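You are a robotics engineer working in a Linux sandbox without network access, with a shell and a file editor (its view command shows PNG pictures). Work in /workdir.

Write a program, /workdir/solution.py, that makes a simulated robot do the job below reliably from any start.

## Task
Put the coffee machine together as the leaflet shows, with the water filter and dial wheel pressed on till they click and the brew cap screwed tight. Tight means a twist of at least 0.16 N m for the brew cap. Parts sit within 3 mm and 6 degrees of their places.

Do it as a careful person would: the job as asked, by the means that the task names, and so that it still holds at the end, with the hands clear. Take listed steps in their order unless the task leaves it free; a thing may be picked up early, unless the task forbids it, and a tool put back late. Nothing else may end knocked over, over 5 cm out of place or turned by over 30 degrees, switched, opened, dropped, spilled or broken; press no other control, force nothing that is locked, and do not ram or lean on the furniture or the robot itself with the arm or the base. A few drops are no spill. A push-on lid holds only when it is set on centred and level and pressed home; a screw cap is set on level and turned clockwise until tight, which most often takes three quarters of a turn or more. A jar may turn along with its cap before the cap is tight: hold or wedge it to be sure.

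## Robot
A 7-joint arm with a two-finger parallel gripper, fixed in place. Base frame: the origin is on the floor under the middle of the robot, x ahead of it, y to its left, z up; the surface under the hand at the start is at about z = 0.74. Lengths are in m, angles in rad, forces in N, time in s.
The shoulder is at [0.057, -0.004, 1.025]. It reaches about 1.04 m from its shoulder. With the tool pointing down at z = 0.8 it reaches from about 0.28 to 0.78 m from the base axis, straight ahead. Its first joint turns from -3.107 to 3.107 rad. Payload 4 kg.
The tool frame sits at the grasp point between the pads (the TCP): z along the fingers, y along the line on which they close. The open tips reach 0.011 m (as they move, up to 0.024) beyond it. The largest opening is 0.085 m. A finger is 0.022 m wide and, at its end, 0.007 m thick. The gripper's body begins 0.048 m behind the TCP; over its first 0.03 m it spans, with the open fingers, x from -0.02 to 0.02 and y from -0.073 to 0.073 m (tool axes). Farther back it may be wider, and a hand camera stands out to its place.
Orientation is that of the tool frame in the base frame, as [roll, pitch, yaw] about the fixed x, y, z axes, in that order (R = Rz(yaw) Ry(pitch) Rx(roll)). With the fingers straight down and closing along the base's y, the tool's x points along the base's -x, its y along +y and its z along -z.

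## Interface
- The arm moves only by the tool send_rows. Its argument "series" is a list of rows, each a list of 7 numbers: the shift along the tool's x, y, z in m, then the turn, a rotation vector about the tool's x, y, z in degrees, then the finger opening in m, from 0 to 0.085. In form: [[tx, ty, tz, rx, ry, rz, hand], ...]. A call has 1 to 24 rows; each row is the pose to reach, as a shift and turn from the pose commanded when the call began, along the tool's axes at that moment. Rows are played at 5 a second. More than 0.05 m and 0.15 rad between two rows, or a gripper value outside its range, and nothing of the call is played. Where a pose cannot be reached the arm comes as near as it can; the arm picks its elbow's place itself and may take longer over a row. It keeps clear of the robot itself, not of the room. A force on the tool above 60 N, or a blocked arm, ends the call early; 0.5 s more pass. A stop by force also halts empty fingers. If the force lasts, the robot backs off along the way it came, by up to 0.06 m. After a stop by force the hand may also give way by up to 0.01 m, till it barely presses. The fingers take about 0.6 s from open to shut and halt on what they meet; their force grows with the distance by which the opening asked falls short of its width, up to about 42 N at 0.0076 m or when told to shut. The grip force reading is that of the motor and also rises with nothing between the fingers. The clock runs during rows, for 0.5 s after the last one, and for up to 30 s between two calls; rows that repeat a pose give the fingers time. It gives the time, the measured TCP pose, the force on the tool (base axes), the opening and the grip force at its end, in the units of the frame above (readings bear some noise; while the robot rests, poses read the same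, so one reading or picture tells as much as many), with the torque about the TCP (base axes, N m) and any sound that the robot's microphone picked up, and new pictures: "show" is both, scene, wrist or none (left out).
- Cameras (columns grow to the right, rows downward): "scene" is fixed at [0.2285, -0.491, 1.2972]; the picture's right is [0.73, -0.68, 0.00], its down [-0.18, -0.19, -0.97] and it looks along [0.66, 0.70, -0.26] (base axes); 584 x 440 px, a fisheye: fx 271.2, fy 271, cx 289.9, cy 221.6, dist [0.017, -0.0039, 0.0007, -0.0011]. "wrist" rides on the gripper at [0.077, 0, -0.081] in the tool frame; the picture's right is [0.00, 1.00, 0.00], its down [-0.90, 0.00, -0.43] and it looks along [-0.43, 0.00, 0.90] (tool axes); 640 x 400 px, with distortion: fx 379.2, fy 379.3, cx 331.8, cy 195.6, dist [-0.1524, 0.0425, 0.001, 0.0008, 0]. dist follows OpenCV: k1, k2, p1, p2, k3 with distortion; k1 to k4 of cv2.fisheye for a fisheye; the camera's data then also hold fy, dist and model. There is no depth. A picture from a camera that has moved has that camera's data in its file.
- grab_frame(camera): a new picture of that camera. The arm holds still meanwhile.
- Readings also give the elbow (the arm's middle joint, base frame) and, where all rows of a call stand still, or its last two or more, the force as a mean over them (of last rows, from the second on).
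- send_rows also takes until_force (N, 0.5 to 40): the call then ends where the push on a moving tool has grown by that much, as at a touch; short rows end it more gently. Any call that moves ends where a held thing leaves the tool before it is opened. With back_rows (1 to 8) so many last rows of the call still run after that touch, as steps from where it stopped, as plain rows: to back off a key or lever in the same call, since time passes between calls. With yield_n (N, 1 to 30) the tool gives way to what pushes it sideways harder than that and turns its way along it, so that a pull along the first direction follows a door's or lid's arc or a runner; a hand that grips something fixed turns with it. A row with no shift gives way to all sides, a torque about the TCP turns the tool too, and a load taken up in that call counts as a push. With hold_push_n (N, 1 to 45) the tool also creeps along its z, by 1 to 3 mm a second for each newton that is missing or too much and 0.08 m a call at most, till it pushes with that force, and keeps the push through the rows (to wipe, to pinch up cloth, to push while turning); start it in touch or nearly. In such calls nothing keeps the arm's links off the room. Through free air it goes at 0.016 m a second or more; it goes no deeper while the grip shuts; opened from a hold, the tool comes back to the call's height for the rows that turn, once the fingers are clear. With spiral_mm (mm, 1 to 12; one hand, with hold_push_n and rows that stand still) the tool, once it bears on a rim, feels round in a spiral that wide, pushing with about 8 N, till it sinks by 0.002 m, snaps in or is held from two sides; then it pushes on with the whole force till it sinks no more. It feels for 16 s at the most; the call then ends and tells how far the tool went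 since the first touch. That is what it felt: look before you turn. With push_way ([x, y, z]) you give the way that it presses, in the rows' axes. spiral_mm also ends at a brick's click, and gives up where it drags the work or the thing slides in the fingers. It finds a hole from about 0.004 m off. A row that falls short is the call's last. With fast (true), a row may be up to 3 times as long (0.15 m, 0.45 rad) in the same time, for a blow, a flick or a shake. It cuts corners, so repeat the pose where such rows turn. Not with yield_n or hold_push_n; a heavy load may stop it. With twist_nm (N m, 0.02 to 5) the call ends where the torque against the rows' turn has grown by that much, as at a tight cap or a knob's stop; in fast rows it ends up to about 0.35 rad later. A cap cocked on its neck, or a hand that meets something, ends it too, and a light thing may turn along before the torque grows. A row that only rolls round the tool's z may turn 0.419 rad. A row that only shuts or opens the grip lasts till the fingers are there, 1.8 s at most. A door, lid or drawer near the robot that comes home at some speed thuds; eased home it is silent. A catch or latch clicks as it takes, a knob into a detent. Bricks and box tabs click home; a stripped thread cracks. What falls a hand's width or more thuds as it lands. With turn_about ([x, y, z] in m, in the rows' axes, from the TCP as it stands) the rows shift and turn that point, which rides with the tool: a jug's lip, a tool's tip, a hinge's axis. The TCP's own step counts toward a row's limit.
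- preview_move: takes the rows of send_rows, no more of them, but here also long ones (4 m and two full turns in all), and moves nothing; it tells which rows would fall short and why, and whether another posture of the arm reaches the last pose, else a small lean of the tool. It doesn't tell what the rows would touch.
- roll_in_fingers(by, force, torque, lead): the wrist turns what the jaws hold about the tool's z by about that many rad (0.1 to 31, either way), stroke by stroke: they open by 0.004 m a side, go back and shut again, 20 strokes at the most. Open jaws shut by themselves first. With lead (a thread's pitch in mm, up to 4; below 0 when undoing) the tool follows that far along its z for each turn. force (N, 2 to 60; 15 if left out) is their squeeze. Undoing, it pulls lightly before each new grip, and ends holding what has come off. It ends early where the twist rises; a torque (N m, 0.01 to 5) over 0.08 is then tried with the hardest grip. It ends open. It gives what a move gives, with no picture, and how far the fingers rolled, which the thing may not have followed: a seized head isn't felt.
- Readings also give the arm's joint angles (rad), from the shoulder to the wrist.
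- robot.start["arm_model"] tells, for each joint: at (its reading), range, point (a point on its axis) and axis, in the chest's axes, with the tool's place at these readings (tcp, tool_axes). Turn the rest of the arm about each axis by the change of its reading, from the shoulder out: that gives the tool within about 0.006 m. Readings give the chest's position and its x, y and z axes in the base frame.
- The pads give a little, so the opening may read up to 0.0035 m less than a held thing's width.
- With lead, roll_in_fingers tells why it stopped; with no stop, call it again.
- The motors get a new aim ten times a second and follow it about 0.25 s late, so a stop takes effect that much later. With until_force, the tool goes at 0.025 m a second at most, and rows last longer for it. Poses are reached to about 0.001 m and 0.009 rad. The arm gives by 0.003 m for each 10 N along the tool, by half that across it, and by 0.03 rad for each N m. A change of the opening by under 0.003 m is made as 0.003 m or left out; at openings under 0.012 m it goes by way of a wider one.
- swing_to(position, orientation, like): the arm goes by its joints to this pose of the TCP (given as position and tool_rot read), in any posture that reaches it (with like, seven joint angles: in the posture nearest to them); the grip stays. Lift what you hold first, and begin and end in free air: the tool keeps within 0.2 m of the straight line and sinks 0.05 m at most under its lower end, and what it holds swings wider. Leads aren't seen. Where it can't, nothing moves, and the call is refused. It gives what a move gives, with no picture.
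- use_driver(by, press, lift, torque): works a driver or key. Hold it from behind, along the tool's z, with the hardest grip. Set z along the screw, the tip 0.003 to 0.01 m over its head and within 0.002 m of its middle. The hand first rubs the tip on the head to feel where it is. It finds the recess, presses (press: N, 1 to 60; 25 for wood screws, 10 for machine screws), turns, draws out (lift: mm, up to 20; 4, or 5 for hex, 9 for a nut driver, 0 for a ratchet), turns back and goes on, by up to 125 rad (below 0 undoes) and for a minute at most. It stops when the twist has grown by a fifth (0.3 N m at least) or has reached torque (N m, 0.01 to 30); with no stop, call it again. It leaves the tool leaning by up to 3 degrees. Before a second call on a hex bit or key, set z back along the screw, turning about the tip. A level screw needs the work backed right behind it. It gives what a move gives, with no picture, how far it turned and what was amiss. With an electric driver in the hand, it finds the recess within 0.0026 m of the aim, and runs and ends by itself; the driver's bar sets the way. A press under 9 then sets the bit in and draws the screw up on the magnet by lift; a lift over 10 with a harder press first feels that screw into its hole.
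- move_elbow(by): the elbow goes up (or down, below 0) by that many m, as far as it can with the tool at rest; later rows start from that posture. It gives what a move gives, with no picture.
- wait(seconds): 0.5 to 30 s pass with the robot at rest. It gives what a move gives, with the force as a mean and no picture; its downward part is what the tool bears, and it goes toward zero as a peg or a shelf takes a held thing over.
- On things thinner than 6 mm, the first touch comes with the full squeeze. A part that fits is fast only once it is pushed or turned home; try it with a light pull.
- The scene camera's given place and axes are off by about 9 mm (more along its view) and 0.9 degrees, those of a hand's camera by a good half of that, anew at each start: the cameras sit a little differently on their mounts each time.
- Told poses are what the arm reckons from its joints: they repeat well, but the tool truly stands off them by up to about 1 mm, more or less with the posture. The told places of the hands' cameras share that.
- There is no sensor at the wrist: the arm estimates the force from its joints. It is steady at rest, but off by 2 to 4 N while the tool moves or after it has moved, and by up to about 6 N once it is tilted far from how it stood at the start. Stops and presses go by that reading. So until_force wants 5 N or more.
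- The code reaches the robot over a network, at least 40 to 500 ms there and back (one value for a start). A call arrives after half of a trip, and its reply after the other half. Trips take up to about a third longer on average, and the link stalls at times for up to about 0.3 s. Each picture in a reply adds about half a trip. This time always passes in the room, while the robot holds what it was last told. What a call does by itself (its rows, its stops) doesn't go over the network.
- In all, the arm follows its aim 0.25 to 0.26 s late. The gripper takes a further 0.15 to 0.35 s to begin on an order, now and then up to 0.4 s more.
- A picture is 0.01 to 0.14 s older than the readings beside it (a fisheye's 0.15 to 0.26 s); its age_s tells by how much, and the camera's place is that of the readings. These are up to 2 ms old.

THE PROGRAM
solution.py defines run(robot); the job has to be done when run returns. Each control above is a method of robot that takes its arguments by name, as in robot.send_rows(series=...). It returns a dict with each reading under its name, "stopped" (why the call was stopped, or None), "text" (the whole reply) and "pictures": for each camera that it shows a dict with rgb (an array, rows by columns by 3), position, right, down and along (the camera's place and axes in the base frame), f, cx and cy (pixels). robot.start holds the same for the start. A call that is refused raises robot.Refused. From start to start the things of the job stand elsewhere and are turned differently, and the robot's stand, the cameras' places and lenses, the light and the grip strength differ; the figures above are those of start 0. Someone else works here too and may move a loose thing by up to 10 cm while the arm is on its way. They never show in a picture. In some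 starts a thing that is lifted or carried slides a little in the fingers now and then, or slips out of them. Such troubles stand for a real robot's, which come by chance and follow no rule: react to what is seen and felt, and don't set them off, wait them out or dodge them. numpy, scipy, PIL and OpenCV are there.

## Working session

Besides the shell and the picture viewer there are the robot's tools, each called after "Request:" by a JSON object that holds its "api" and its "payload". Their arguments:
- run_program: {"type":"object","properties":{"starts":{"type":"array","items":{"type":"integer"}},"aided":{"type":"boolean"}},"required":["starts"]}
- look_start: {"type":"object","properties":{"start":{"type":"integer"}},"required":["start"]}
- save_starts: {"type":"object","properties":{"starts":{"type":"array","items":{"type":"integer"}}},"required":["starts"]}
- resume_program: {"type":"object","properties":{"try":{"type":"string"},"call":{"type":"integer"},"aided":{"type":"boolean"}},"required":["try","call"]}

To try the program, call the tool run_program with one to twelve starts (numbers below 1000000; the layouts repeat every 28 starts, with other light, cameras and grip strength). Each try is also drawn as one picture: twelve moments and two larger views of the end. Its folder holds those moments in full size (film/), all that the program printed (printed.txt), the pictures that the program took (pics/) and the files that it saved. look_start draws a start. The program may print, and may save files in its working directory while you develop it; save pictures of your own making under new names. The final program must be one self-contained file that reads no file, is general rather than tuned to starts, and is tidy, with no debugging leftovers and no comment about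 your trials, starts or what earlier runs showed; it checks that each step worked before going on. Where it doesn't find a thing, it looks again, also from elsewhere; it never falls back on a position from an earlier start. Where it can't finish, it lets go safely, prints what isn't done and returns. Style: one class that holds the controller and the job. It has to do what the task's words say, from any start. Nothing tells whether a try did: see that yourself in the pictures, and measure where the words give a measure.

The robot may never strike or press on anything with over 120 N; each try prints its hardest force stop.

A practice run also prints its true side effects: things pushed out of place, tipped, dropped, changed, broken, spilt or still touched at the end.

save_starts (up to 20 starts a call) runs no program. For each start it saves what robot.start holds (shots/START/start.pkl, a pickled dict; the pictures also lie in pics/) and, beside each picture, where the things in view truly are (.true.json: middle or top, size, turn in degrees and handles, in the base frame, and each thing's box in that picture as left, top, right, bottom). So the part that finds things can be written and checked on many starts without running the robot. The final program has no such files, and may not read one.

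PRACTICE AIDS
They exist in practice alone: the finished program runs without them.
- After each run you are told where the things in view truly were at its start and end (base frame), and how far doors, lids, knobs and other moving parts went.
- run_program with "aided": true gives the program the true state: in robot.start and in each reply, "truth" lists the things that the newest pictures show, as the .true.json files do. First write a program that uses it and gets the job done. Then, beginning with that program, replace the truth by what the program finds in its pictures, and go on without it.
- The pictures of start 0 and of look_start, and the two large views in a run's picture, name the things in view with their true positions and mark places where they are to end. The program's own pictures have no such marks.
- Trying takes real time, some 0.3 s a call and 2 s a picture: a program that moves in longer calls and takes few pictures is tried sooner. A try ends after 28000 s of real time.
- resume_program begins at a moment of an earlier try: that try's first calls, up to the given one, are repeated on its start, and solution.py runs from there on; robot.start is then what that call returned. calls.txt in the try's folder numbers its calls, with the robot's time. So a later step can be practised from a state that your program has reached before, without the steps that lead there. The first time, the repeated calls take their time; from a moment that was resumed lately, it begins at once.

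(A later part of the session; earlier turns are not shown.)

```bash
cd /workdir; cat src/60_handle.py; cat wrap.py; cat sm.py; cat solution.py
```

```text
    # ------------------------------------------------------------ handling

    def pick(self, part, plan):
        grasp, pose, tool = plan.grasp, self.places[part.name], plan.source.pose @ plan.grasp.pose
        self.set_fingers(grasp.wide)
        self.go(self.backed(tool), [tool])
        found = self.refit(part.shape, pose, [self.picture()], 1.2 * MM * ON_TABLE, self.cover(part))
        if found.edge < 0.25 or found.score < 0.1:
            self.misses.append(pose)
            raise Trouble("it is no longer where it was")
        self.places[part.name], tool = found.pose, found.pose @ inverse(pose) @ tool
        self.move(self.backed(tool, 0.04))
        self.move(tool, step=0.005, until_force=9)
        self.settle(tool)
        tool = self.tool
        self.set_fingers(0)
        if not max(grasp.width - 5 * MM, 0.2 * grasp.width) < self.width < grasp.width + 3 * MM:
            self.misses.append(pose)
            self.lost = pose
            self.let_go(grasp.wide)
            raise Trouble("the fingers missed it")
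        pose = inverse(grasp.pose)
        pose[[0, 2], 3] = (inverse(tool) @ found.pose)[[0, 2], 3]
        if part.finish == "screw" and self.is_in_seat(part):
            self.take(self.robot.roll_in_fingers(by=-14, force=18, torque=3 * TIGHT, lead=-4))
            self.set_fingers(0)
            tool = self.tool
        self.held, self.lost = Bag(part=part, width=self.width, pose=pose, taken=pose), None
        self.held.seen = self.see_load(self.picture(), pose, SLIDE * (0.3, 1, 0.2)).pose
        if self.follow(line(self.tool, shifted(tool, UP * 0.03), 0.005), until_force=15):
            self.move(tool, step=0.005)
            self.let_go(grasp.wide)
            self.lost, self.fast = found.pose, part.finish == "click" and self.is_in_seat(part)
            raise Trouble("it is caught on something")
        self.fast, self.misses = False, []

    def let_go(self, opening=None):
        """Open the fingers and draw them back."""
        if self.held:
            self.places[self.held.part.name] = self.tool @ self.held.pose
        self.held = None
        self.set_fingers(opening or min(OPEN, self.width + 0.009))
        self.move(self.backed(self.tool), step=0.01)

    def tools_for(self, pose, way):
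        """Where the tool has to be for its load to pass along this way to the pose."""
        return [shifted(pose, offset) @ inverse(self.held.pose) for offset in way]

    def advance(self, goal, way, force):
        """Push on toward the goal and a little beyond. Returns how far short of it the tool ends."""
        self.follow(line(self.tool, shifted(goal, way * MM), 0.002), until_force=force)
        return (goal - self.tool)[:3, 3] @ way

    def press(self, way, force, **more):
        """Bear along this way with that force for a moment, then take the strain out of the arm."""
        self.follow([self.tool] * 7, hold_push_n=force, push_way=(way @ self.tool[:3, :3]).tolist(), **more)
        self.follow([shifted(self.tool, -way * GIVE * (force - 3))])

    def set_aside(self, target):
        """Stand the load on the table."""
        part, tools = self.held.part, self.tools_for(target.pose, target.way)
        self.go(tools[0], tools[1:])
        self.has_slid(self.picture())
        tools = self.tools_for(target.pose, target.way)
        self.settle(tools[0])
        self.advance(shifted(tools[-1], -UP * 3 * MM), -UP, 6)
        self.let_go()
        self.places[part.name] = target.pose

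    def put_down(self):
        """Set the load on the table in the way that the hand manages best."""
        part = self.held.part
        grasp = Bag(pose=inverse(self.held.pose), width=round(self.width, 3), wide=min(OPEN, round(self.width + 0.01, 3)))
        spot = self.free_spot(part)
        targets = [(self.stage(part, [grasp], rest, spot).rate(0), rest.flips) for rest in part.rests]
        target = min(targets, key=lambda pair: pair[0].cost + 3 * pair[1])[0]
        if target.cost == np.inf:
            raise Trouble("there is no room to put it down")
        self.set_aside(target)

    def enter(self, part, tools, way):
        """Lead the load into its seat, feeling for the opening if need be. Returns whether it went in."""
        allowed = {"click": 4, "screw": 10, "push": 10}.get(part.finish, 2.2) * MM
        if self.follow(line(self.tool, tools[1], 0.005) + (line(tools[1], tools[2], 0.005) if len(tools) > 3 else []), until_force=9):
            return False
        self.settle(tools[-2])
        if self.advance(tools[-1], way, 10) > allowed:
            self.press(way, 9, spiral_mm=4)
            self.advance(shifted(self.tool, way * ((tools[-1] - self.tool)[:3, 3] @ way)), way, 10)
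        return -3 * MM < (tools[-1] - self.tool)[:3, 3] @ way < allowed and not self.has_slid(self.picture())

    def insert(self, part, target):
        """Bring the held part to its seat, fasten it there and let go. Returns the seat as it was seen."""
        way, tools = unit(target.way[-1] - target.way[-2]), self.tools_for(target.pose, target.way)
        self.go(tools[0], tools[1:])
        for _ in range(2):
            view = self.picture()
            if self.has_slid(view):
                raise Trouble("it has slid in the fingers")
            seat = self.see_machine(view) @ target.pose
            tools = self.tools_for(seat, target.way)
            if self.enter(part, tools, way):
                break
            inside = (self.tool - tools[-2])[:3, 3] @ way
            self.move(*([shifted(self.tool, -way * inside)] if inside > 0 else []), tools[1], tools[0], step=0.005)
        else:
            raise Trouble("it would not go in")
        if part.finish == "screw":
            self.screw()
        if part.finish == "click":
            self.click_home(26)
        self.let_go()
        return seat

    def click_home(self, most):
        """Press ever harder until it clicks."""
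        for force in range(18, most + 1, 4):
            if not self.fast:
                self.press(-UP, force)

    def press_top(self, part, seat):
        """Press a part home with shut fingers on its top. Returns whether it clicked."""
        tool = frame(rotation=self.tool[:3, :3])
        touch = shifted(tool, seat[:3, 3] + UP * 2 * part.middle[2] - tool[:3, 2] * fingertip(0))
        self.move(shifted(touch, UP * 0.03))
        self.set_fingers(0)
        self.move(shifted(touch, UP * 0.014))
        self.advance(touch, -UP, 8)
        self.click_home(38)
        self.move(shifted(touch, UP * 0.04))
        return self.fast

    def push_home(self, part, seat):
        """Push the bin on with shut fingers on its handle. Returns whether it stops at its seat's depth."""
        tool, way = frame(rotation=self.tool[:3, :3]), seat[:3, 1]
        tip = tool[:3, 2] * fingertip(0)
        touch = shifted(tool, apply(seat, np.array([0, -43.6, 31]) * MM) - tip - way * 0.011 * abs(tool[2, 2]))
        ready = shifted(touch, -way * (0.018 + (seat - self.places[part.name])[:3, 3] @ way))
        self.move(self.backed(ready))
        self.set_fingers(0)
        self.move(ready)
        self.follow(line(self.tool, shifted(touch, -way * 0.006), 0.004), until_force=12)
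        for force in (8, 10, 12):
            stopped = self.follow(line(self.tool, shifted(touch, way * 0.011), 0.001), until_force=force)
            short = (touch - self.tool)[:3, 3] @ way
            if short < 1.5 * MM:
                break
        self.places[part.name] = shifted(seat, -way * max(short, 0))
        back = shifted(self.tool, -way * 0.015)
        self.move(back, self.backed(back), step=0.01)
        return stopped and short < 1.5 * MM

    def screw(self):
        """Turn the cap on until even a fresh grip no longer moves it with TIGHT."""
        self.places[self.held.part.name] = self.tool @ self.held.pose
        self.held = None
        for _ in range(4):
            reply = self.robot.roll_in_fingers(by=14, force=18, torque=TIGHT, lead=4)
            self.take(reply)
            self.opening = self.width
            self.fast = "twist" in str(reply["stopped"]) and abs(reply["fingers rolled"]) < 0.3
            if self.fast:
                break

    def check(self, part):
        """Whether the part is seen at its seat, from above or else also from the side."""
        self.open_hand()
        seat, views = self.machine @ part.seat, []
        middle, front = apply(seat, part.middle), np.arctan2(-seat[1, 1], -seat[0, 1])
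        for heading in (None, front, front + np.pi / 2):
            views.append(self.picture() if heading is None else self.look(middle, heading, 50 * DEG, 0.27, either_side=True))
            views[-1].from_base = views[-1].from_base @ self.see_machine(views[-1])
            found = self.refit(part.shape, seat, views, 2.5 * MM * ANYHOW, self.cover(part))
            off = inverse(seat) @ found.pose
            turn = norm(rotation_of(off)[:3 if part.turns else 2])
            shift = norm(apply(off, part.middle) - part.middle)
            if found.edge > 0.3 and shift < (1.4 + 0.4 * len(views)) * MM and turn < (1.5 + len(views)) * DEG:
                return True
        return False

    def finish(self, part, seat):
        """Do what a part in its seat still needs. Returns whether it is then as it should be."""
        if part.finish == "push":
            return self.push_home(part, seat)
        if part.finish == "click":
            return self.fast or self.press_top(part, seat)
        return (self.fast or not part.finish) and self.check(part)

    def return_to_seat(self, part, plan):
        """Bring the empty hand to where this plan would have left it. Returns the seat as it is seen from there."""
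        tool = shifted(plan.target.pose, plan.target.way[-1]) @ plan.grasp.pose
        self.set_fingers(plan.grasp.wide)
        self.go(self.backed(tool), [tool])
        return self.see_machine(self.picture()) @ self.machine @ part.seat

    def fit_part(self, part):
        """Take a part to its seat. After any trouble, get the hand free and begin with that part again."""
        self.fast, self.lost, self.misses, plan = False, None, [], None
        for _ in range(14):
            try:
                if self.machine_doubtful:
                    self.remeasure_machine()
                if self.held:
                    self.put_down()
                self.open_hand()
                if not self.locate(part):
                    print(f"{part.name}: it is nowhere to be seen")
                    return False
                if plan and plan.direct and self.is_in_seat(part) and self.finish(part, self.return_to_seat(part, plan)):
                    return True
                plan = self.plan(part)
                self.pick(part, plan)
                if not plan.direct:
                    self.set_aside(plan.target)
                elif self.finish(part, self.insert(part, plan.target)):
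                    return True
                else:
                    self.lost = self.places[part.name]
                    raise Trouble("it is not home")
            except (Trouble, self.robot.Refused) as trouble:
                print(f"{part.name}: {trouble}")
                if plan:
                    self.failures[id(plan.grasp)] += 1
        return False

    def stand_clear(self):
        """Set down whatever is in the hand and lift the hand away."""
        for step in (lambda: self.held and self.put_down(), self.open_hand, lambda: self.move(*self.rise(self.tool, self.load_points()))):
            try:
                step()
            except (Trouble, self.robot.Refused) as trouble:
                print(f"While clearing away: {trouble}")

    def build(self):
        try:
            self.find_machine()
            self.survey()
            for part in PARTS:
                if not self.fit_part(part):
                    break
                self.seated.append(part)
        except (Trouble, self.robot.Refused) as trouble:
            print(trouble)
        self.stand_clear()
        missing = [part.name for part in PARTS[len(self.seated):]]
        print(f"Not done: {', '.join(missing)}." if missing else "The coffee machine is put together.")


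def run(robot):
    CoffeeMachineBuilder(robot).build()
"""development wrapper: logs, truth errors, state for resume"""
import sys, pickle, time, traceback, os
import numpy as np
import sol
from sol import *
P={p.name:p for p in PARTS}
LOG=open('log.txt','w'); REP=open('replies.txt','w')
def f(v,k=1e3,d=1): return '['+' '.join('%.*f'%(d,x*k) for x in np.ravel(v))+']'
def pf(M): return f(M[:3,3])+f(rotation_of(M),1/DEG)
class Proxy:
    def __init__(s,robot,n=0):
        s.robot=robot; s.start=robot.start; s.Refused=robot.Refused; s.n=n; s.truth={}; s.fresh=set(); s.t=0; s.pics=[]; s.last=robot.start; s.note(robot.start)
    def note(s,r):
        if r.get('truth'):
            s.fresh={t['name'] for t in r['truth']}
            for t in r['truth']: s.truth[t['name']]=t
        s.t=r.get('t',s.t)
    def __getattr__(s,name):
        def call(**kw):
            s.n+=1
            short={k:(v if k!='series' else '%d rows last %s'%(len(v),np.round(v[-1],4).tolist())) for k,v in kw.items()}
            try: r=getattr(s.robot,name)(**kw)
            except s.Refused as e:
                log('REFUSED',name,str(e)[:200],{k:np.round(v,3).tolist() for k,v in kw.items() if k!='series'}); raise
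            s.note(r); s.last=r
            REP.write('#%d %s %s\n%s\n'%(s.n,name,short,r['text'] if name!='grab_frame' else '')); REP.flush()
            extra=[k for k in r if k not in ('stopped','text','t','position','tool_rot','force','mean force','moment','width','grasp_force','joint angles','elbow','truth','pictures','chest position','chest axes','taken','stopped in row') and not k.startswith('joints allow') and not k.startswith('stopped in')]
            if name!='preview_move' and (r.get('stopped') or extra): log('  >',name,'stopped=%s'%str(r.get('stopped'))[:60],{k:r[k] for k in extra},'F',r.get('force'),'at',r.get('position'))
            return r
        return call
RB=None
def log(*a):
    LOG.write('%4d %5.0f '%(RB.n,RB.t)+' '.join(str(x) for x in a)+'\n'); LOG.flush()
def tpose(t):
    return frame((*t['centre'][:2],TABLE))@spin(t['yaw']*DEG)
class Dev(CoffeeMachineBuilder):
    def terr(s,part,pose):
        t=RB.truth.get(part.name)
        if not t or part.name not in RB.fresh: return '-'
        yaw=np.arctan2(pose[1,0],pose[0,0])/DEG-t['yaw']
        return 'err'+f(apply(pose,part.middle)-t['centre'])+(' yaw%.1f'%((yaw+180/part.turns)%(360/part.turns)-180/part.turns) if part.turns else '')+' tilt%s'%t['tilt']
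    def inmachine(s,part):
        t=RB.truth.get(part.name); m=RB.truth.get('coffee machine')
        if not t or part.name not in RB.fresh: return '-'
        return 'TRUE c'+f(apply(inverse(tpose(m)),np.array(t['centre'])),d=0)+' exp'+f(apply(part.seat,part.middle),d=0)+' ft'+f(np.array(t['foot_top_z'])-TABLE,d=0)+' yaw%.0f tilt%s'%((t['yaw']-m['yaw']+180)%360-180,t['tilt'])
    def save(s,tag):
        d={k:v for k,v in vars(s).items() if k not in('robot','seated','held','failures','_found','_fit')}
        d['seated']=[p.name for p in s.seated]; d['held']=s.held and Bag(**{**vars(s.held),'part':s.held.part.name})
        pickle.dump(d,open('state%d.pkl'%RB.n,'wb')); log('== STATE',tag)
    def picture(s):
        v=super().picture()
        RB.pics.append(dict(n=RB.n,pic=v.picture,width=s.width,truth=RB.last.get('truth'),machine=s.machine,places=dict(s.places),seated=[p.name for p in s.seated],
             held=s.held and (s.held.part.name,s.held.pose.copy()),who=sys._getframe(1).f_code.co_name,camera=Bag(**vars(s.camera))))
        if KEEP: pickle.dump(RB.pics[-1],open('view%d.pkl'%RB.n,'wb'))
        RB.pics.clear()
        return v
    def find_machine(s):
        super().find_machine(); t=RB.truth.get('coffee machine')
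        log('machine',pf(s.machine),'err',t and pf(inverse(tpose(t))@s.machine),'mount',pf(inverse(s.camera.told)@s.camera.mount))
    def survey(s):
        super().survey(); log('survey missing',[p.name for p in PARTS if p.name not in s.places])
    def locate(s,part,*a,**k):
        r=super().locate(part,*a,**k); log('located',part.name,*((f(s.places[part.name][:3,3],d=0),'up%.0f'%(np.arccos(np.clip(s.places[part.name][2,2],-1,1))/DEG),s.terr(part,s.places[part.name]),s._insp) if r else ('NOT FOUND',RB.truth.get(part.name)))); return r
    def plan(s,part,*a,**k):
        t0=time.process_time(); pl=super().plan(part,*a,**k); g=pl.grasp; z=g.pose[:3,2]
        log('plan w%.0f lean%.0f at%s g%.1f s%.1f t%.1f%s %.0fs'%(g.width*1e3,np.degrees(np.arctan2(-g.pose[2,0],-z[2])),f(apply(g.pose,UP*fingertip(g.width)),d=0),g.cost,pl.source.cost,pl.target.cost,'' if pl.direct else ' STAGE',time.process_time()-t0))
        return pl
    def pick(s,part,plan):
        super().pick(part,plan); log('picked width %.1f force %s'%(s.width*1e3,RB.last.get('grasp_force')))
    def see_load(s,*a):
        r=super().see_load(*a); s._loads=[*getattr(s,'_loads',[])[-1:],r]; return r
    def has_slid(s,view):
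        before=s.held.seen; r=super().has_slid(view); p=s.held.part; a,b=s._loads; d=b.pose@inverse(before)
        log('  load','SLID' if r else 'same',f((apply(b.pose,p.middle)-apply(before,p.middle))[[0,2]]),'t%.1f e%.2f>%.2f'%(rotation_of(d)[1]/DEG,a.edge,b.edge),s.terr(p,s.tool@s.held.pose)); return r
    def refit(s,*a):
        s._fit=super().refit(*a); return s._fit
    def see_machine(s,view):
        m=super().see_machine(view); log('  machine seen',pf(inverse(s.machine)@m@s.machine),'e%.2f n%d'%(s._fit.edge,s._fit.count),'DOUBT' if s.machine_doubtful else ''); return m
    def remeasure_machine(s):
        old=s.machine; super().remeasure_machine(); log('REMEASURED',pf(inverse(old)@s.machine))
    def fit_flat(s,*a):
        s._found=super().fit_flat(*a); return s._found
    def seek(s,part,*a):
        t0=time.process_time(); r=s._found=super().seek(part,*a); t=RB.truth.get(part.name,{})
        log('  SEEK',r and f(r.middle,d=0)+' up%.0f e%.2f c%.2f r%.2f'%(np.arccos(np.clip(r.pose[2,2],-1,1))/DEG,r.edge,r.colour,r.rank),'true',f(t.get('centre',0),d=0),t.get('tilt'),'' if part.name in RB.fresh else 'OLD','%.0fs'%(time.process_time()-t0)); return r
    def inspect(s,part,pose):
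        r=super().inspect(part,pose); s._insp=s._found and 'e%.2f c%.2f'%(s._found.edge,s._found.colour)
        if not r: log('  inspect failed',part.name,s._insp)
        return r
    def return_to_seat(s,*a):
        log('  INSEAT'); return super().return_to_seat(*a)
    def can_follow(s,poses):
        r=super().can_follow(poses)
        if not r: log('  NOROAD',RB.last.get('text','')[:150])
        return r
    def advance(s,goal,way,force,*a,**k):
        r=super().advance(goal,way,force,*a,**k); log('  advance short %.1f'%(r*1e3),'off',f((s.tool-goal)[:3,3]),'F',f(s.force,1)); return r
    def press(s,way,force,**k):
        a=s.tool; r=super().press(way,force,**k); log('  press',force,k,'moved',f((s.tool-a)[:3,3]),'F',f(s.force,1),'fast',s.fast); return r
    def let_go(s,*a,**k):
        if s.held and s.machine is not None: log('  letgo at',pf(inverse(s.machine@s.held.part.seat)@s.tool@s.held.pose)[:40],'F',f(s.force,1))
        return super().let_go(*a,**k)
    def check(s,part,*a,**k):
        n=RB.n; r=super().check(part,*a,**k); g=s._fit; off=inverse(s.machine@part.seat)@g.pose
        log('  check',part.name,f(apply(off,part.middle)-part.middle),f(rotation_of(off),1/DEG),'e%.2f c%.2f n%d calls%d'%(g.edge,g.colour,g.count,RB.n-n),r,s.inmachine(part)); return r
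    def fit_part(s,part,*a,**k):
        s.save(part.name); r=super().fit_part(part,*a,**k); log('DONE' if r else 'FAILED',part.name,s.inmachine(part)); return r
class Dropper(Dev):
    """lets each part fall once, at a random moment"""
    def insert(s,part,target):
        if part.name not in s.dropped:
            s.dropped.add(part.name); tools=s.tools_for(target.pose,target.way); u=s.dice.random(); load=s.load_points()
            if u<s.mix[0]:
                s.go(tools[0],tools[1:]); seat=s.see_machine(s.picture())@target.pose; tools=s.tools_for(seat,target.way)
                w=[tools[0]]
                for t in tools[1:-1]: w+=line(w[-1],t,.005)
                poses=w[:1+s.dice.integers(len(w))]; how='seat'
            else:
                sw=strain(s.arm,np.array(tools)).argmin(); road=s.low_road(tools[0],postures(s.arm,tools[0])[sw],np.concatenate([hand_points(round(s.width,3)),load]))
                if not s.can_follow(road): s.dropped.discard(part.name); return super().insert(part,target)
                w=[s.tool]
                for t in road: w+=line(w[-1],t,.02)
                poses=w[:2+s.dice.integers(len(w)-1)]; how='road'
            if len(poses)>1: s.follow(poses[1:])
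            s.places.pop(part.name); s.lost=s.tool@s.held.pose; s.held=None
            log('DROP',how,part.name,'at',f(apply(inverse(s.machine),apply(s.lost,part.middle)),d=0),'seat',f(apply(part.seat,part.middle),d=0))
            s.set_fingers(min(OPEN,s.width+.008)); s.set_fingers(min(OPEN,s.width+.008))
            raise Trouble('dropped on purpose')
        return super().insert(part,target)
    def fit_part(s,part):
        super().fit_part(part); return True
def dropper(robot,mix=(.35,),state=None):
    B=begin(robot,Dropper,state); B.dropped=set(); B.mix=mix; B.dice=np.random.default_rng(int(os.getcwd().split('start')[-1].split('_')[0])); return B
KEEP=True
_init=Trouble.__init__
def _tinit(self,*a): _init(self,*a); log('!! TROUBLE',*a,'in',sys._getframe(1).f_code.co_name,'<',sys._getframe(2).f_code.co_name,'<',sys._getframe(3).f_code.co_name)
Trouble.__init__=_tinit
def begin(robot,cls=None,state=None):
    global RB
    cls=cls or Dev
    if state is None:
        RB=Proxy(robot); return cls(RB)
    RB=Proxy(robot,int(state.split('state')[-1][:-4])); B=cls.__new__(cls); d=pickle.load(open(state,'rb')); vars(B).update(d); B.robot=RB
    B.failures=Counter(); B.seated=[P[n] for n in B.seated]
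    if B.held: B.held.part=P[B.held.part]
    return B
import sys,glob,re
run=sys.argv[1]; pat=sys.argv[2] if len(sys.argv)>2 and sys.argv[2] else r"TROUBLE|missing \['|left the|thud|crack|False|spiral"
w=int(sys.argv[3]) if len(sys.argv)>3 else 130; n=int(sys.argv[4]) if len(sys.argv)>4 else 14
for d in sorted(glob.glob(f'runs/{run}*')):
    L=open(d+'/log.txt').read().splitlines()
    print('---',d[5:],L[-1][:11],'seated',sum(bool(re.search('DONE',l)) for l in L))
    for l in [l for l in L if re.search(pat,l)][:n]: print(re.sub(' +',' ',l)[:w])
import sys; sys.path.insert(0,'/workdir')
import wrap
def run(robot):
    wrap.dropper(robot).build()
```

```bash
cd /workdir; for s in 39 40 32; do python3 sm.py 018_start$s "DROP|SEEK|TROUBLE|FAILED|INSEAT" 125 60; done
```

```text
--- 018_start39 1136  2622  seated 11
 54 118 DROP road capsule bin at [-168 135 150] seat [-52 9 50]
 56 122 !! TROUBLE dropped on purpose in insert < fit_part < fit_part
 64 146 SEEK [681 115 762] up0 e0.36 c0.99 r0.36 true [668 114 768] 90 10s
 75 187 SEEK [669 113 768] up90 e0.69 c0.99 r0.62 true [668 114 768] 90 10s
 82 209 !! TROUBLE the hand met something in move < pick < pick
 94 241 SEEK [669 113 768] up90 e0.72 c0.98 r0.65 true [668 114 768] 90 14s
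 177 416 DROP seat drip cup at [-54 -84 35] seat [-52 -67 23]
 179 420 !! TROUBLE dropped on purpose in insert < fit_part < fit_part
 187 438 SEEK [346 50 772] up0 e0.71 c0.99 r0.64 true [343 51 768] 8 8s
 196 468 SEEK [344 50 768] up8 e0.70 c0.97 r0.60 true [343 51 768] 8 8s
 272 633 DROP seat drip grid at [-53 -76 50] seat [-52 -67 40]
 274 636 !! TROUBLE dropped on purpose in insert < fit_part < fit_part
 282 664 SEEK [351 50 784] up4 e0.89 c0.94 r0.73 true [351 51 784] 5 8s
 291 690 SEEK [351 50 783] up4 e0.92 c0.71 r0.57 true [351 51 784] 5 7s
 371 875 DROP road dial wheel at [125 -42 64] seat [63 -56 40]
 373 878 !! TROUBLE dropped on purpose in insert < fit_part < fit_part
 381 898 SEEK [369 -135 750] up0 e0.85 c0.97 r0.83 true [369 -134 749] 0 6s
 392 921 SEEK [369 -135 750] up0 e0.70 c0.91 r0.64 true [369 -134 749] 0 6s
 439 1006 !! TROUBLE it is not home in fit_part < fit_part < fit_part
 450 1024 SEEK [362 -67 781] up0 e0.69 c0.67 r0.47 true [362 -66 781] 0 5s
 450 1024 INSEAT
 518 1161 DROP seat water tank at [59 72 76] seat [59 72 65]
 520 1164 !! TROUBLE dropped on purpose in insert < fit_part < fit_part
 528 1188 SEEK [490 -72 804] up0 e0.73 c0.66 r0.48 true [490 -71 804] 0 12s
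 534 1210 SEEK [483 -72 805] up7 e0.76 c0.66 r0.44 true [490 -71 804] 0 11s
 545 1242 !! TROUBLE the fingers missed it in pick < pick < fit_part
 552 1254 SEEK [489 -71 805] up1 e0.72 c0.65 r0.38 true [489 -70 804] 0 9s
 658 1467 DROP road water filter at [212 128 79] seat [59 72 60]
 660 1470 !! TROUBLE dropped on purpose in insert < fit_part < fit_part
 668 1493 SEEK [534 -231 789] up0 e0.74 c0.89 r0.66 true [533 -229 789] 0 4s
 677 1524 SEEK [534 -230 789] up0 e0.76 c0.91 r0.70 true [533 -229 789] 0 6s
 721 1638 DROP road tank lid at [262 70 43] seat [59 72 129]
 723 1641 !! TROUBLE dropped on purpose in insert < fit_part < fit_part
 731 1662 SEEK [474 -274 753] up0 e0.84 c0.99 r0.83 true [473 -273 752] 0 6s
 742 1692 SEEK [474 -274 753] up0 e0.78 c0.98 r0.77 true [473 -273 752] 0 6s
 825 1865 DROP seat coffee capsule at [-52 70 181] seat [-52 70 160]
 827 1868 !! TROUBLE dropped on purpose in insert < fit_part < fit_part
 835 1887 SEEK [497 43 908] up41 e0.65 c0.82 r0.47 true [497 44 907] 42 5s
 841 1908 SEEK [498 44 907] up39 e0.67 c0.82 r0.48 true [497 44 907] 42 5s
 917 2060 DROP seat brew cap at [-52 71 197] seat [-52 70 161]
 919 2063 !! TROUBLE dropped on purpose in insert < fit_part < fit_part
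 927 2077 SEEK [495 39 903] up1 e0.73 c0.56 r0.41 true [495 41 907] 0 8s
 933 2107 SEEK [496 39 905] up1 e0.77 c0.26 r0.20 true [495 41 907] 0 7s
 933 2107 INSEAT
 962 2178 !! TROUBLE it has slid in the fingers in insert < insert < fit_part
1029 2364 DROP road coffee spout at [32 158 138] seat [-52 -33 134]
1031 2367 !! TROUBLE dropped on purpose in insert < fit_part < fit_part
1039 2390 SEEK [588 -191 756] up180 e0.65 c0.99 r0.59 true [589 -189 756] 180 10s
1050 2424 SEEK [589 -190 756] up180 e0.69 c0.99 r0.63 true [589 -189 756] 180 11s
--- 018_start40 1044  2480  seated 11
 60 123 DROP road capsule bin at [240 -466 61] seat [-52 9 50]
 62 127 !! TROUBLE dropped on purpose in insert < fit_part < fit_part
 70 152 SEEK [22 609 762] up0 e0.54 c0.99 r0.54 true [21 610 762] 0 13s
 83 194 SEEK [22 609 762] up0 e0.70 c0.98 r0.69 true [21 610 762] 0 17s
 134 315 DROP road drip cup at [-56 -103 128] seat [-52 -67 23]
 136 318 !! TROUBLE dropped on purpose in insert < fit_part < fit_part
 144 339 SEEK [469 486 772] up0 e0.65 c0.96 r0.57 true [468 486 772] 0 9s
 152 369 SEEK [469 486 772] up0 e0.74 c0.99 r0.67 true [468 486 772] 0 9s
 196 464 DROP seat drip grid at [-52 -90 49] seat [-52 -67 40]
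 198 468 !! TROUBLE dropped on purpose in insert < fit_part < fit_part
 206 482 SEEK [472 470 787] up6 e0.87 c0.99 r0.76 true [471 470 784] 6 6s
 214 508 SEEK [472 469 784] up6 e0.89 c0.75 r0.59 true [471 470 784] 6 6s
 284 644 DROP road dial wheel at [68 32 73] seat [63 -56 40]
 286 648 !! TROUBLE dropped on purpose in insert < fit_part < fit_part
 294 667 SEEK [441 301 765] up6 e0.90 c0.92 r0.72 true [441 302 765] 0 6s
 303 700 SEEK [443 301 765] up1 e0.71 c0.59 r0.37 true [441 302 765] 0 6s
 364 812 DROP road water tank at [14 284 87] seat [59 72 65]
 366 815 !! TROUBLE dropped on purpose in insert < fit_part < fit_part
 374 834 SEEK [641 129 797] up0 e0.52 c0.98 r0.51 true [641 130 797] 0 11s
 380 861 SEEK [641 129 797] up0 e0.62 c0.97 r0.60 true [641 130 797] 0 13s
 476 1050 DROP road water filter at [34 174 83] seat [59 72 60]
 478 1053 !! TROUBLE dropped on purpose in insert < fit_part < fit_part
 486 1077 SEEK [551 204 789] up0 e0.70 c0.82 r0.57 true [550 205 789] 0 6s
 495 1105 SEEK [550 204 789] up0 e0.70 c0.93 r0.65 true [550 205 789] 0 6s
 545 1219 DROP road tank lid at [10 70 184] seat [59 72 129]
 547 1222 !! TROUBLE dropped on purpose in insert < fit_part < fit_part
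 555 1242 SEEK [492 299 885] up8 e0.62 c0.89 r0.48 true [493 301 881] 20 8s
 561 1267 SEEK [493 300 880] up20 e0.73 c0.93 r0.59 true [493 301 881] 20 6s
 631 1410 DROP seat brew chamber at [-52 71 185] seat [-52 70 134]
 633 1414 !! TROUBLE dropped on purpose in insert < fit_part < fit_part
 641 1431 SEEK [554 350 877] up3 e0.72 c1.00 r0.63 true [559 344 897] 20 6s
 647 1456 SEEK [558 343 896] up19 e0.62 c0.72 r0.36 true [559 344 897] 20 6s
 718 1618 DROP road coffee capsule at [100 -159 56] seat [-52 70 160]
 720 1621 !! TROUBLE dropped on purpose in insert < fit_part < fit_part
 728 1642 SEEK [300 442 755] up0 e0.77 c0.97 r0.75 true [299 443 755] 0 4s
 739 1669 SEEK [300 443 755] up0 e0.77 c0.97 r0.74 true [299 443 755] 0 5s
 791 1779 DROP seat brew cap at [-52 70 205] seat [-52 70 161]
 793 1782 !! TROUBLE dropped on purpose in insert < fit_part < fit_part
 800 1793 SEEK [563 339 931] up6 e0.61 c0.54 r0.29 true [562 339 907] 0 8s
 806 1824 SEEK None true [562 339 907] 0 7s
 822 1864 SEEK None true [562 339 907] 0 3s
 829 1887 SEEK [563 339 905] up0 e0.66 c0.29 r0.19 true [562 339 907] 0 7s
 835 1907 SEEK [562 339 905] up1 e0.71 c0.31 r0.22 true [562 339 907] 0 8s
 835 1907 INSEAT
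 863 1989 !! TROUBLE it has slid in the fingers in insert < insert < fit_part
 928 2181 DROP seat coffee spout at [-52 -33 158] seat [-52 -33 134]
 930 2184 !! TROUBLE dropped on purpose in insert < fit_part < fit_part
 938 2204 SEEK [472 224 772] up0 e0.85 c0.94 r0.74 true [390 598 756] 0 12s
 949 2235 SEEK [400 270 756] up0 e0.33 c0.98 r0.33 true [390 598 756] 0 11s
 959 2266 !! TROUBLE the fingers missed it in pick < pick < fit_part
 970 2284 SEEK None true [390 598 756] 0 10s
 977 2310 SEEK [386 287 756] up0 e0.39 c1.00 r0.39 true [390 598 756] 0 12s
 988 2347 SEEK None true [390 598 756] 0 9s
1006 2385 SEEK [392 597 756] up0 e0.50 c0.98 r0.48 true [390 598 756] 0 5s
1017 2416 SEEK [391 597 756] up0 e0.81 c0.91 r0.73 true [390 598 756] 0 11s
--- 018_start32 1457  3573  seated 10
 60 131 DROP seat capsule bin at [-51 -72 51] seat [-52 9 50]
 62 135 !! TROUBLE dropped on purpose in insert < fit_part < fit_part
 70 152 SEEK [448 328 778] up0 e0.71 c0.99 r0.64 true [447 328 769] 0 15s
 79 182 SEEK [447 327 769] up0 e0.79 c0.98 r0.68 true [447 328 769] 0 16s
 131 305 DROP road drip cup at [33 25 177] seat [-52 -67 23]
 133 309 !! TROUBLE dropped on purpose in insert < fit_part < fit_part
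 141 329 SEEK [485 500 785] up90 e0.72 c1.00 r0.61 true [485 500 785] 90 8s
 150 364 SEEK [486 500 784] up89 e0.68 c0.99 r0.59 true [485 500 785] 90 8s
 220 507 !! TROUBLE it slipped out of the fingers in take < follow < move
 228 528 SEEK [559 130 756] up180 e0.85 c0.98 r0.77 true [558 131 756] 180 6s
 239 558 SEEK [559 130 756] up180 e0.90 c0.98 r0.81 true [558 131 756] 180 8s
 284 673 !! TROUBLE it has slid in the fingers in insert < insert < fit_part
 319 758 !! TROUBLE it has slid in the fingers in insert < insert < fit_part
 353 828 !! TROUBLE it has slid in the fingers in insert < insert < fit_part
 451 1020 DROP seat drip grid at [-52 -81 49] seat [-52 -67 40]
 453 1023 !! TROUBLE dropped on purpose in insert < fit_part < fit_part
 461 1046 SEEK [450 322 784] up5 e0.89 c1.00 r0.78 true [450 323 784] 6 7s
 470 1069 SEEK [450 322 784] up5 e0.92 c0.77 r0.62 true [450 323 784] 6 9s
 588 1292 DROP road water tank at [76 45 218] seat [59 72 65]
 590 1295 !! TROUBLE dropped on purpose in insert < fit_part < fit_part
 597 1308 SEEK [468 453 785] up90 e0.70 c0.76 r0.45 true [474 450 806] 65 10s
 606 1331 SEEK [465 453 788] up78 e0.33 c0.78 r0.23 true [474 450 806] 65 8s
 611 1356 !! TROUBLE it is no longer where it was in pick < pick < fit_part
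 622 1378 SEEK [471 467 800] up80 e0.35 c0.74 r0.20 true [474 450 806] 65 8s
 627 1409 !! TROUBLE it is no longer where it was in pick < pick < fit_part
 637 1442 SEEK [488 452 801] up80 e0.30 c0.74 r0.20 true [474 450 806] 65 10s
 641 1474 !! TROUBLE it is no longer where it was in pick < pick < fit_part
 651 1506 SEEK [482 445 787] up80 e0.33 c0.84 r0.20 true [474 450 806] 65 10s
 660 1542 !! TROUBLE the fingers missed it in pick < pick < fit_part
 671 1567 SEEK [468 485 786] up84 e0.44 c0.83 r0.27 true [461 475 798] 70 11s
 671 1567 !! TROUBLE no grasp is free in plan < plan < plan
 681 1596 SEEK [471 483 787] up83 e0.45 c0.82 r0.26 true [461 475 798] 70 10s
 681 1596 !! TROUBLE no grasp is free in plan < plan < plan
 691 1624 SEEK [459 475 787] up83 e0.33 c0.88 r0.21 true [461 475 798] 70 10s
 691 1624 !! TROUBLE no grasp is free in plan < plan < plan
 701 1665 SEEK [462 474 796] up70 e0.68 c0.95 r0.46 true [461 475 798] 70 11s
 802 1862 DROP road water filter at [52 -98 123] seat [59 72 60]
 804 1866 !! TROUBLE dropped on purpose in insert < fit_part < fit_part
 811 1879 SEEK [535 385 805] up0 e0.72 c0.88 r0.58 true [535 386 805] 0 6s
 817 1903 SEEK [535 384 805] up0 e0.76 c0.92 r0.64 true [535 386 805] 0 6s
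 858 1989 DROP road tank lid at [47 25 174] seat [59 72 129]
 860 1992 !! TROUBLE dropped on purpose in insert < fit_part < fit_part
 868 2009 SEEK [536 497 753] up180 e0.63 c0.97 r0.51 true [538 499 763] 14 8s
 879 2048 SEEK [536 496 752] up170 e0.48 c0.96 r0.41 true [538 499 763] 14 7s
 879 2048 !! TROUBLE no grasp is free in plan < plan < plan
 891 2090 SEEK [537 496 752] up170 e0.47 c0.97 r0.32 true [538 499 763] 14 7s
 891 2090 !! TROUBLE no grasp is free in plan < plan < plan
 903 2133 SEEK [537 496 754] up166 e0.48 c0.98 r0.27 true [538 499 763] 14 6s
 903 2133 !! TROUBLE no grasp is free in plan < plan < plan
 915 2175 SEEK [536 496 754] up166 e0.48 c0.98 r0.21 true [538 499 763] 14 7s
 915 2175 !! TROUBLE no grasp is free in plan < plan < plan
 927 2218 SEEK [537 496 754] up166 e0.47 c0.98 r0.17 true [538 499 763] 14 7s
 927 2218 !! TROUBLE no grasp is free in plan < plan < plan
 939 2260 SEEK [537 496 754] up166 e0.47 c0.98 r0.13 true [538 499 763] 14 7s
 939 2260 !! TROUBLE no grasp is free in plan < plan < plan
 951 2302 SEEK [537 496 753] up167 e0.48 c0.98 r0.11 true [538 499 763] 14 6s
 951 2302 !! TROUBLE no grasp is free in plan < plan < plan
 963 2344 SEEK [537 496 755] up166 e0.48 c0.98 r0.09 true [538 499 763] 14 7s
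 963 2344 !! TROUBLE no grasp is free in plan < plan < plan
 975 2387 SEEK [537 496 755] up167 e0.48 c0.97 r0.07 true [538 499 763] 14 7s
```

```bash
cd /workdir; for s in 19 25; do python3 sm.py 018_start$s "DROP|SEEK|TROUBLE|FAILED|INSEAT" 125 400 | grep -v "on purpose" | awk '{k=$0; sub(/^ *[0-9]+ +[0-9]+ /,"",k); gsub(/[0-9.-]+/,"",k); c[k]++; if (c[k]<=14 || k ~ /DROP|FAILED/) print}' | head -70; done
```

```text
--- 018_start19 1768  4334  seated 8
 55 104 DROP road capsule bin at [-156 -34 182] seat [-52 9 50]
 65 125 SEEK [331 303 785] up6 e0.33 c0.97 r0.26 true [-23 200 74] 90 13s
 75 152 SEEK [331 294 776] up18 e0.28 c0.82 r0.20 true [-23 200 74] 90 14s
 80 188 !! TROUBLE it is no longer where it was in pick < pick < fit_part
 92 213 SEEK [313 301 775] up167 e0.32 c0.88 r0.21 true [-23 200 74] 90 12s
 92 213 !! TROUBLE no grasp is free in plan < plan < plan
 102 250 SEEK [374 246 782] up84 e0.35 c0.77 r0.20 true [-23 200 74] 90 12s
 102 250 !! TROUBLE no grasp is free in plan < plan < plan
 112 283 SEEK [376 243 782] up86 e0.29 c0.91 r0.19 true [-23 200 74] 90 12s
 112 283 !! TROUBLE no grasp is free in plan < plan < plan
 122 311 SEEK [411 216 782] up86 e0.28 c0.87 r0.18 true [-23 200 74] 90 11s
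 122 311 !! TROUBLE no grasp is free in plan < plan < plan
 132 337 SEEK [415 213 784] up86 e0.29 c0.90 r0.18 true [-23 200 74] 90 10s
 132 337 !! TROUBLE no grasp is free in plan < plan < plan
 142 362 SEEK [416 212 785] up86 e0.30 c0.89 r0.15 true [-23 200 74] 90 9s
 142 362 !! TROUBLE no grasp is free in plan < plan < plan
 152 387 SEEK [494 204 782] up87 e0.27 c0.73 r0.16 true [-23 200 74] 90 9s
 157 407 !! TROUBLE it is no longer where it was in pick < pick < fit_part
 169 438 SEEK [445 212 800] up92 e0.33 c0.76 r0.19 true [-23 200 74] 90 9s
 174 457 !! TROUBLE it is no longer where it was in pick < pick < fit_part
 184 482 SEEK [501 217 768] up90 e0.31 c0.67 r0.19 true [-23 200 74] 90 9s
 184 482 !! TROUBLE no grasp is free in plan < plan < plan
 195 515 SEEK [503 298 799] up105 e0.26 c0.82 r0.16 true [-23 200 74] 90 12s
 200 538 !! TROUBLE it is no longer where it was in pick < pick < fit_part
 210 568 SEEK None true [-23 200 74] 90 15s
 216 598 SEEK [333 305 778] up180 e0.41 c0.97 r0.33 true [-23 200 74] 90 12s
 227 633 SEEK [325 297 785] up81 e0.35 c0.79 r0.21 true [-23 200 74] 90 11s
 227 633 !! TROUBLE no grasp is free in plan < plan < plan
 237 669 !! TROUBLE no grasp is free in plan < plan < plan
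 237 669 FAILED capsule bin TRUE c[-268 -370 -666] exp[-52 9 50] ft[-694 -638] yaw-20 tilt90
 261 733 DROP seat drip cup at [-54 -67 34] seat [-52 -67 23]
 283 790 INSEAT
 313 850 DROP seat drip grid at [-53 -88 50] seat [-52 -67 40]
 376 979 DROP road dial wheel at [278 -39 67] seat [63 -56 40]
 428 1112 !! TROUBLE it would not go in in insert < insert < fit_part
 431 1119 !! TROUBLE it slipped out of the fingers in take < follow < move
 473 1237 !! TROUBLE it has slid in the fingers in insert < insert < fit_part
 521 1344 !! TROUBLE it would not go in in insert < insert < fit_part
 566 1448 !! TROUBLE it would not go in in insert < insert < fit_part
 595 1498 !! TROUBLE it slipped out of the fingers in take < follow < move
 659 1638 !! TROUBLE it has slid in the fingers in insert < insert < fit_part
 662 1649 !! TROUBLE it slipped out of the fingers in take < follow < move
 711 1780 !! TROUBLE it would not go in in insert < insert < fit_part
 757 1885 !! TROUBLE it would not go in in insert < insert < fit_part
 791 1959 !! TROUBLE it has slid in the fingers in insert < insert < fit_part
 833 2060 !! TROUBLE it would not go in in insert < insert < fit_part
 833 2060 FAILED dial wheel TRUE c[64 -56 70] exp[63 -56 40] ft[60 80] yaw-30 tilt180
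 860 2120 DROP road water tank at [140 117 99] seat [59 72 65]
 879 2176 !! TROUBLE it is no longer where it was in pick < pick < fit_part
 899 2227 !! TROUBLE the fingers missed it in pick < pick < fit_part
1020 2489 DROP seat water filter at [59 73 127] seat [59 72 60]
1036 2535 INSEAT
1071 2597 DROP road tank lid at [192 17 43] seat [59 72 129]
1104 2691 !! TROUBLE it slipped out of the fingers in take < follow < move
1138 2783 !! TROUBLE it has slid in the fingers in insert < insert < fit_part
1169 2840 !! TROUBLE it slipped out of the fingers in take < follow < move
1229 2978 DROP road brew chamber at [-69 71 191] seat [-52 70 134]
1289 3130 DROP road coffee capsule at [-203 77 92] seat [-52 70 160]
1326 3221 !! TROUBLE it slipped out of the fingers in take < follow < move
1446 3454 !! TROUBLE it slipped out of the fingers in take < follow < insert
1517 3677 DROP road coffee spout at [-9 -4 228] seat [-52 -33 134]
1551 3765 !! TROUBLE the fingers missed it in pick < pick < fit_part
1574 3824 !! TROUBLE the fingers missed it in pick < pick < fit_part
1592 3866 !! TROUBLE it is no longer where it was in pick < pick < fit_part
1614 3928 !! TROUBLE the fingers missed it in pick < pick < fit_part
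1626 3951 !! TROUBLE no grasp is free in plan < plan < plan
1647 4025 !! TROUBLE the fingers missed it in pick < pick < fit_part
1664 4078 !! TROUBLE it is no longer where it was in pick < pick < fit_part
1690 4146 !! TROUBLE the fingers missed it in pick < pick < fit_part
--- 018_start25 2327  5668  seated 8
 60 122 DROP seat capsule bin at [-51 -71 51] seat [-52 9 50]
 70 142 SEEK [496 507 778] up0 e0.68 c0.99 r0.62 true [494 507 769] 0 11s
 79 178 SEEK [495 507 769] up0 e0.67 c0.99 r0.58 true [494 507 769] 0 14s
 132 294 DROP seat drip cup at [-52 -89 51] seat [-52 -67 23]
 141 313 SEEK [484 515 764] up7 e0.65 c0.97 r0.56 true [484 515 769] 9 9s
 152 348 SEEK [484 516 768] up9 e0.61 c0.97 r0.52 true [484 515 769] 9 9s
 226 496 DROP road drip grid at [-19 -258 36] seat [-52 -67 40]
 236 519 SEEK [325 581 747] up0 e0.86 c1.00 r0.85 true [324 581 747] 0 6s
 247 550 SEEK [325 581 747] up0 e0.87 c0.93 r0.81 true [324 581 747] 0 6s
 294 645 DROP seat dial wheel at [63 -56 70] seat [63 -56 40]
 304 668 SEEK [449 401 781] up7 e0.89 c0.97 r0.77 true [448 401 781] 0 5s
 313 701 SEEK [449 401 781] up0 e0.68 c0.73 r0.50 true [448 401 781] 0 6s
 313 701 INSEAT
 348 778 DROP road water tank at [-0 140 226] seat [59 72 65]
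 357 800 SEEK [481 380 781] up89 e0.43 c0.79 r0.25 true [762 293 769] 90 13s
 366 840 SEEK None true [762 293 769] 90 12s
 384 889 SEEK [764 291 769] up90 e0.45 c1.00 r0.41 true [762 293 769] 90 7s
 393 923 SEEK [762 292 769] up90 e0.41 c0.95 r0.36 true [762 293 769] 90 13s
 393 923 !! TROUBLE no grasp is free in plan < plan < plan
 403 969 SEEK [762 292 769] up90 e0.38 c0.96 r0.31 true [762 293 769] 90 10s
 403 969 !! TROUBLE no grasp is free in plan < plan < plan
 413 1002 SEEK [762 293 769] up90 e0.40 c0.97 r0.28 true [762 293 769] 90 11s
 413 1002 !! TROUBLE no grasp is free in plan < plan < plan
 423 1036 SEEK [769 314 769] up90 e0.33 c0.82 r0.25 true [762 293 769] 90 11s
 433 1074 !! TROUBLE the fingers missed it in pick < pick < fit_part
 444 1103 !! TROUBLE no grasp is free in plan < plan < plan
 454 1146 !! TROUBLE no grasp is free in plan < plan < plan
 464 1191 !! TROUBLE no grasp is free in plan < plan < plan
 485 1265 !! TROUBLE the fingers missed it in pick < pick < fit_part
 512 1349 !! TROUBLE the fingers missed it in pick < pick < fit_part
 525 1384 !! TROUBLE no grasp is free in plan < plan < plan
 542 1449 !! TROUBLE it is no longer where it was in pick < pick < fit_part
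 555 1490 !! TROUBLE no grasp is free in plan < plan < plan
 567 1541 !! TROUBLE no grasp is free in plan < plan < plan
 567 1541 FAILED water tank TRUE c[-74 293 29] exp[59 72 65] ft[0 58] yaw-25 tilt90
 617 1678 DROP seat water filter at [59 73 98] seat [59 72 60]
 634 1723 INSEAT
 694 1840 !! TROUBLE it is not home in fit_part < fit_part < fit_part
 702 1854 INSEAT
 765 1976 !! TROUBLE it is not home in fit_part < fit_part < fit_part
 773 1991 INSEAT
 837 2123 !! TROUBLE it is not home in fit_part < fit_part < fit_part
 847 2148 INSEAT
 913 2283 !! TROUBLE it is not home in fit_part < fit_part < fit_part
 923 2315 INSEAT
 991 2449 !! TROUBLE it is not home in fit_part < fit_part < fit_part
 999 2464 INSEAT
1065 2590 !! TROUBLE it is not home in fit_part < fit_part < fit_part
1073 2604 INSEAT
1139 2730 !! TROUBLE it is not home in fit_part < fit_part < fit_part
1147 2745 INSEAT
1214 2888 !! TROUBLE it is not home in fit_part < fit_part < fit_part
1222 2903 INSEAT
1282 3020 !! TROUBLE it is not home in fit_part < fit_part < fit_part
1290 3034 INSEAT
1353 3155 !! TROUBLE it is not home in fit_part < fit_part < fit_part
1361 3169 INSEAT
1429 3306 !! TROUBLE it is not home in fit_part < fit_part < fit_part
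1439 3337 INSEAT
1504 3470 !! TROUBLE it is not home in fit_part < fit_part < fit_part
1504 3470 FAILED water filter TRUE c[58 72 56] exp[59 72 60] ft[7 106] yaw-73 tilt0
1528 3516 DROP seat tank lid at [59 72 153] seat [59 72 129]
1544 3571 INSEAT
1582 3675 !! TROUBLE it is not home in fit_part < fit_part < fit_part
1588 3691 SEEK None true [632 328 753] 177 6s
1600 3737 SEEK None true [632 328 753] 177 7s
1617 3772 SEEK None true [632 328 753] 177 1s
1638 3840 !! TROUBLE the fingers missed it in pick < pick < fit_part
1648 3874 !! TROUBLE no grasp is free in plan < plan < plan
```

```bash
cd /workdir; cat > ns.py <<'E'
import glob,re,collections,sys
cnt=collections.Counter(); picks=collections.Counter()
for d in sorted(glob.glob('runs/01[2-9]*')+glob.glob('runs/0[2-9]*')):
    try: L=open(d+'/log.txt').read().splitlines()
    except: continue
    part=None; tp=0; n=0; np_=0
    for i,l in enumerate(L):
        m=re.search('== STATE (.*)',l)
        if m: part=m.group(1)
        if 'picked' in l: tp=float(l.split()[1]); picks[part]+=1; np_+=1
        if 'slipped out' in l:
            n+=1
            nxt=next((x for x in L[i:] if 'located' in x),'')
            at=next((x for x in L[i::-1] if 'left the' in x),'')
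            print(d[5:],part,'dt%.0f'%(float(l.split()[1])-tp),re.sub(r'.* at ','',at),'->',re.sub(r'err.*tilt','tilt',re.sub(r'.*located [a-z ]*','',nxt))[:50]); cnt[part]+=1
print(cnt,picks)
E
python3 ns.py
```

```text
015_start10 brew cap dt15  396   803   > send_rows stopped=stopped in row 1: the held thing left the tool; the commande {} F [-1.8, -1.4, 1.3] -> [263 490 740] tilt0 e0.71 c0.88
016_start9 tank lid dt7 [0.5281, -0.1523, 0.9858] -> [525 -150 740] tilt0 e0.65 c0.95
017_start19 capsule bin dt2 [0.2524, 0.3922, 0.9125] -> 
017_start27 water filter dt8 [0.3426, -0.2795, 0.8673] -> [333 -232 758] tilt90 e0.77 c0.92
017_start27 coffee capsule dt3 [0.5871, 0.2756, 0.855] -> [592 294 740] tilt0 e0.76 c0.97
017_start30 dial wheel dt27  -> [411 -35 772] tilt0 e0.00 c0.50
017_start31 drip grid dt10 [0.1815, 0.515, 0.8458] -> [176 523 740] tilt0 e0.90 c0.87
017_start31 drip grid dt4 [0.1925, 0.5018, 0.9245] -> [190 506 740] tilt0 e0.90 c0.85
017_start35 drip cup dt3 [0.2088, 0.4962, 0.8072] -> [216 479 771] tilt0 e0.82 c0.99
017_start35 drip cup dt4 [0.2117, 0.4787, 0.982] -> [217 482 771] tilt0 e0.81 c0.98
017_start35 drip grid dt4 [0.3249, 0.5945, 0.9196] -> [317 596 740] tilt0 e0.84 c0.81
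018_start19 dial wheel dt65 [0.6348, 0.0215, 0.7898] -> [668 -1 740] up0 tilt180 e0.56 c0.97
018_start19 dial wheel dt3 [0.5773, 0.1339, 0.8245] -> [583 63 756] up90 tilt90 e0.42 c0.99
018_start19 dial wheel dt20 [0.6351, 0.0323, 0.7882] -> [640 14 740] up0 tilt180 e0.54 c0.96
018_start19 tank lid dt2 [0.5798, 0.223, 0.919] -> [578 222 740] up0 tilt0 e0.71 c0.97
018_start19 tank lid dt3 [0.571, 0.248, 0.9274] -> [574 226 740] up0 tilt0 e0.69 c0.96
018_start19 coffee capsule dt5 [0.185, 0.4823, 0.8039] -> [272 451 756] up90 tilt0 e0.68 c0.90
018_start19 brew cap dt3 [0.2287, 0.5526, 0.8156] -> [241 554 738] up1 tilt0 e0.71 c0.99
018_start32 drip cup dt2 [0.546, 0.1717, 0.8335] -> [559 130 771] up180 tilt180 e0.90 c0.98
018_start32 coffee spout dt2 [0.5546, 0.2524, 0.9151] -> [503 163 752] up90 tilt90 e0.72 c0.90
018_start36 dial wheel dt4 [0.4825, -0.0795, 0.8221] -> [494 38 775] up78 tilt90 e0.66 c0.83
018_start36 water filter dt820 [0.4967, -0.2471, 0.7998] -> [549 -156 758] up90 tilt90 e0.68 c0.91
018_start36 water filter dt6 [0.581, 0.224, 1.0026] -> [567 225 747] up1 tilt0 e0.66 c0.81
018_start36 water filter dt2 [0.5767, 0.2187, 0.9757] -> [573 224 747] up1 tilt0 e0.67 c0.70
018_start36 water filter dt14 [0.5791, 0.2251, 0.8803] -> [580 222 749] up1 tilt0 e0.65 c0.78
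018_start36 coffee spout dt15 [0.4901, -0.1356, 0.9096] -> [471 -146 752] up90 tilt90 e0.54 c0.97
Counter({'water filter': 5, 'dial wheel': 5, 'tank lid': 3, 'drip grid': 3, 'drip cup': 3, 'brew cap': 2, 'coffee capsule': 2, 'coffee spout': 2, 'capsule bin': 1}) Counter({'water filter': 81, 'drip cup': 45, 'dial wheel': 42, 'coffee spout': 42, 'capsule bin': 39, 'drip grid': 38, 'coffee capsule': 38, 'brew cap': 35, 'tank lid': 33, 'brew chamber': 30, 'water tank': 29})
```

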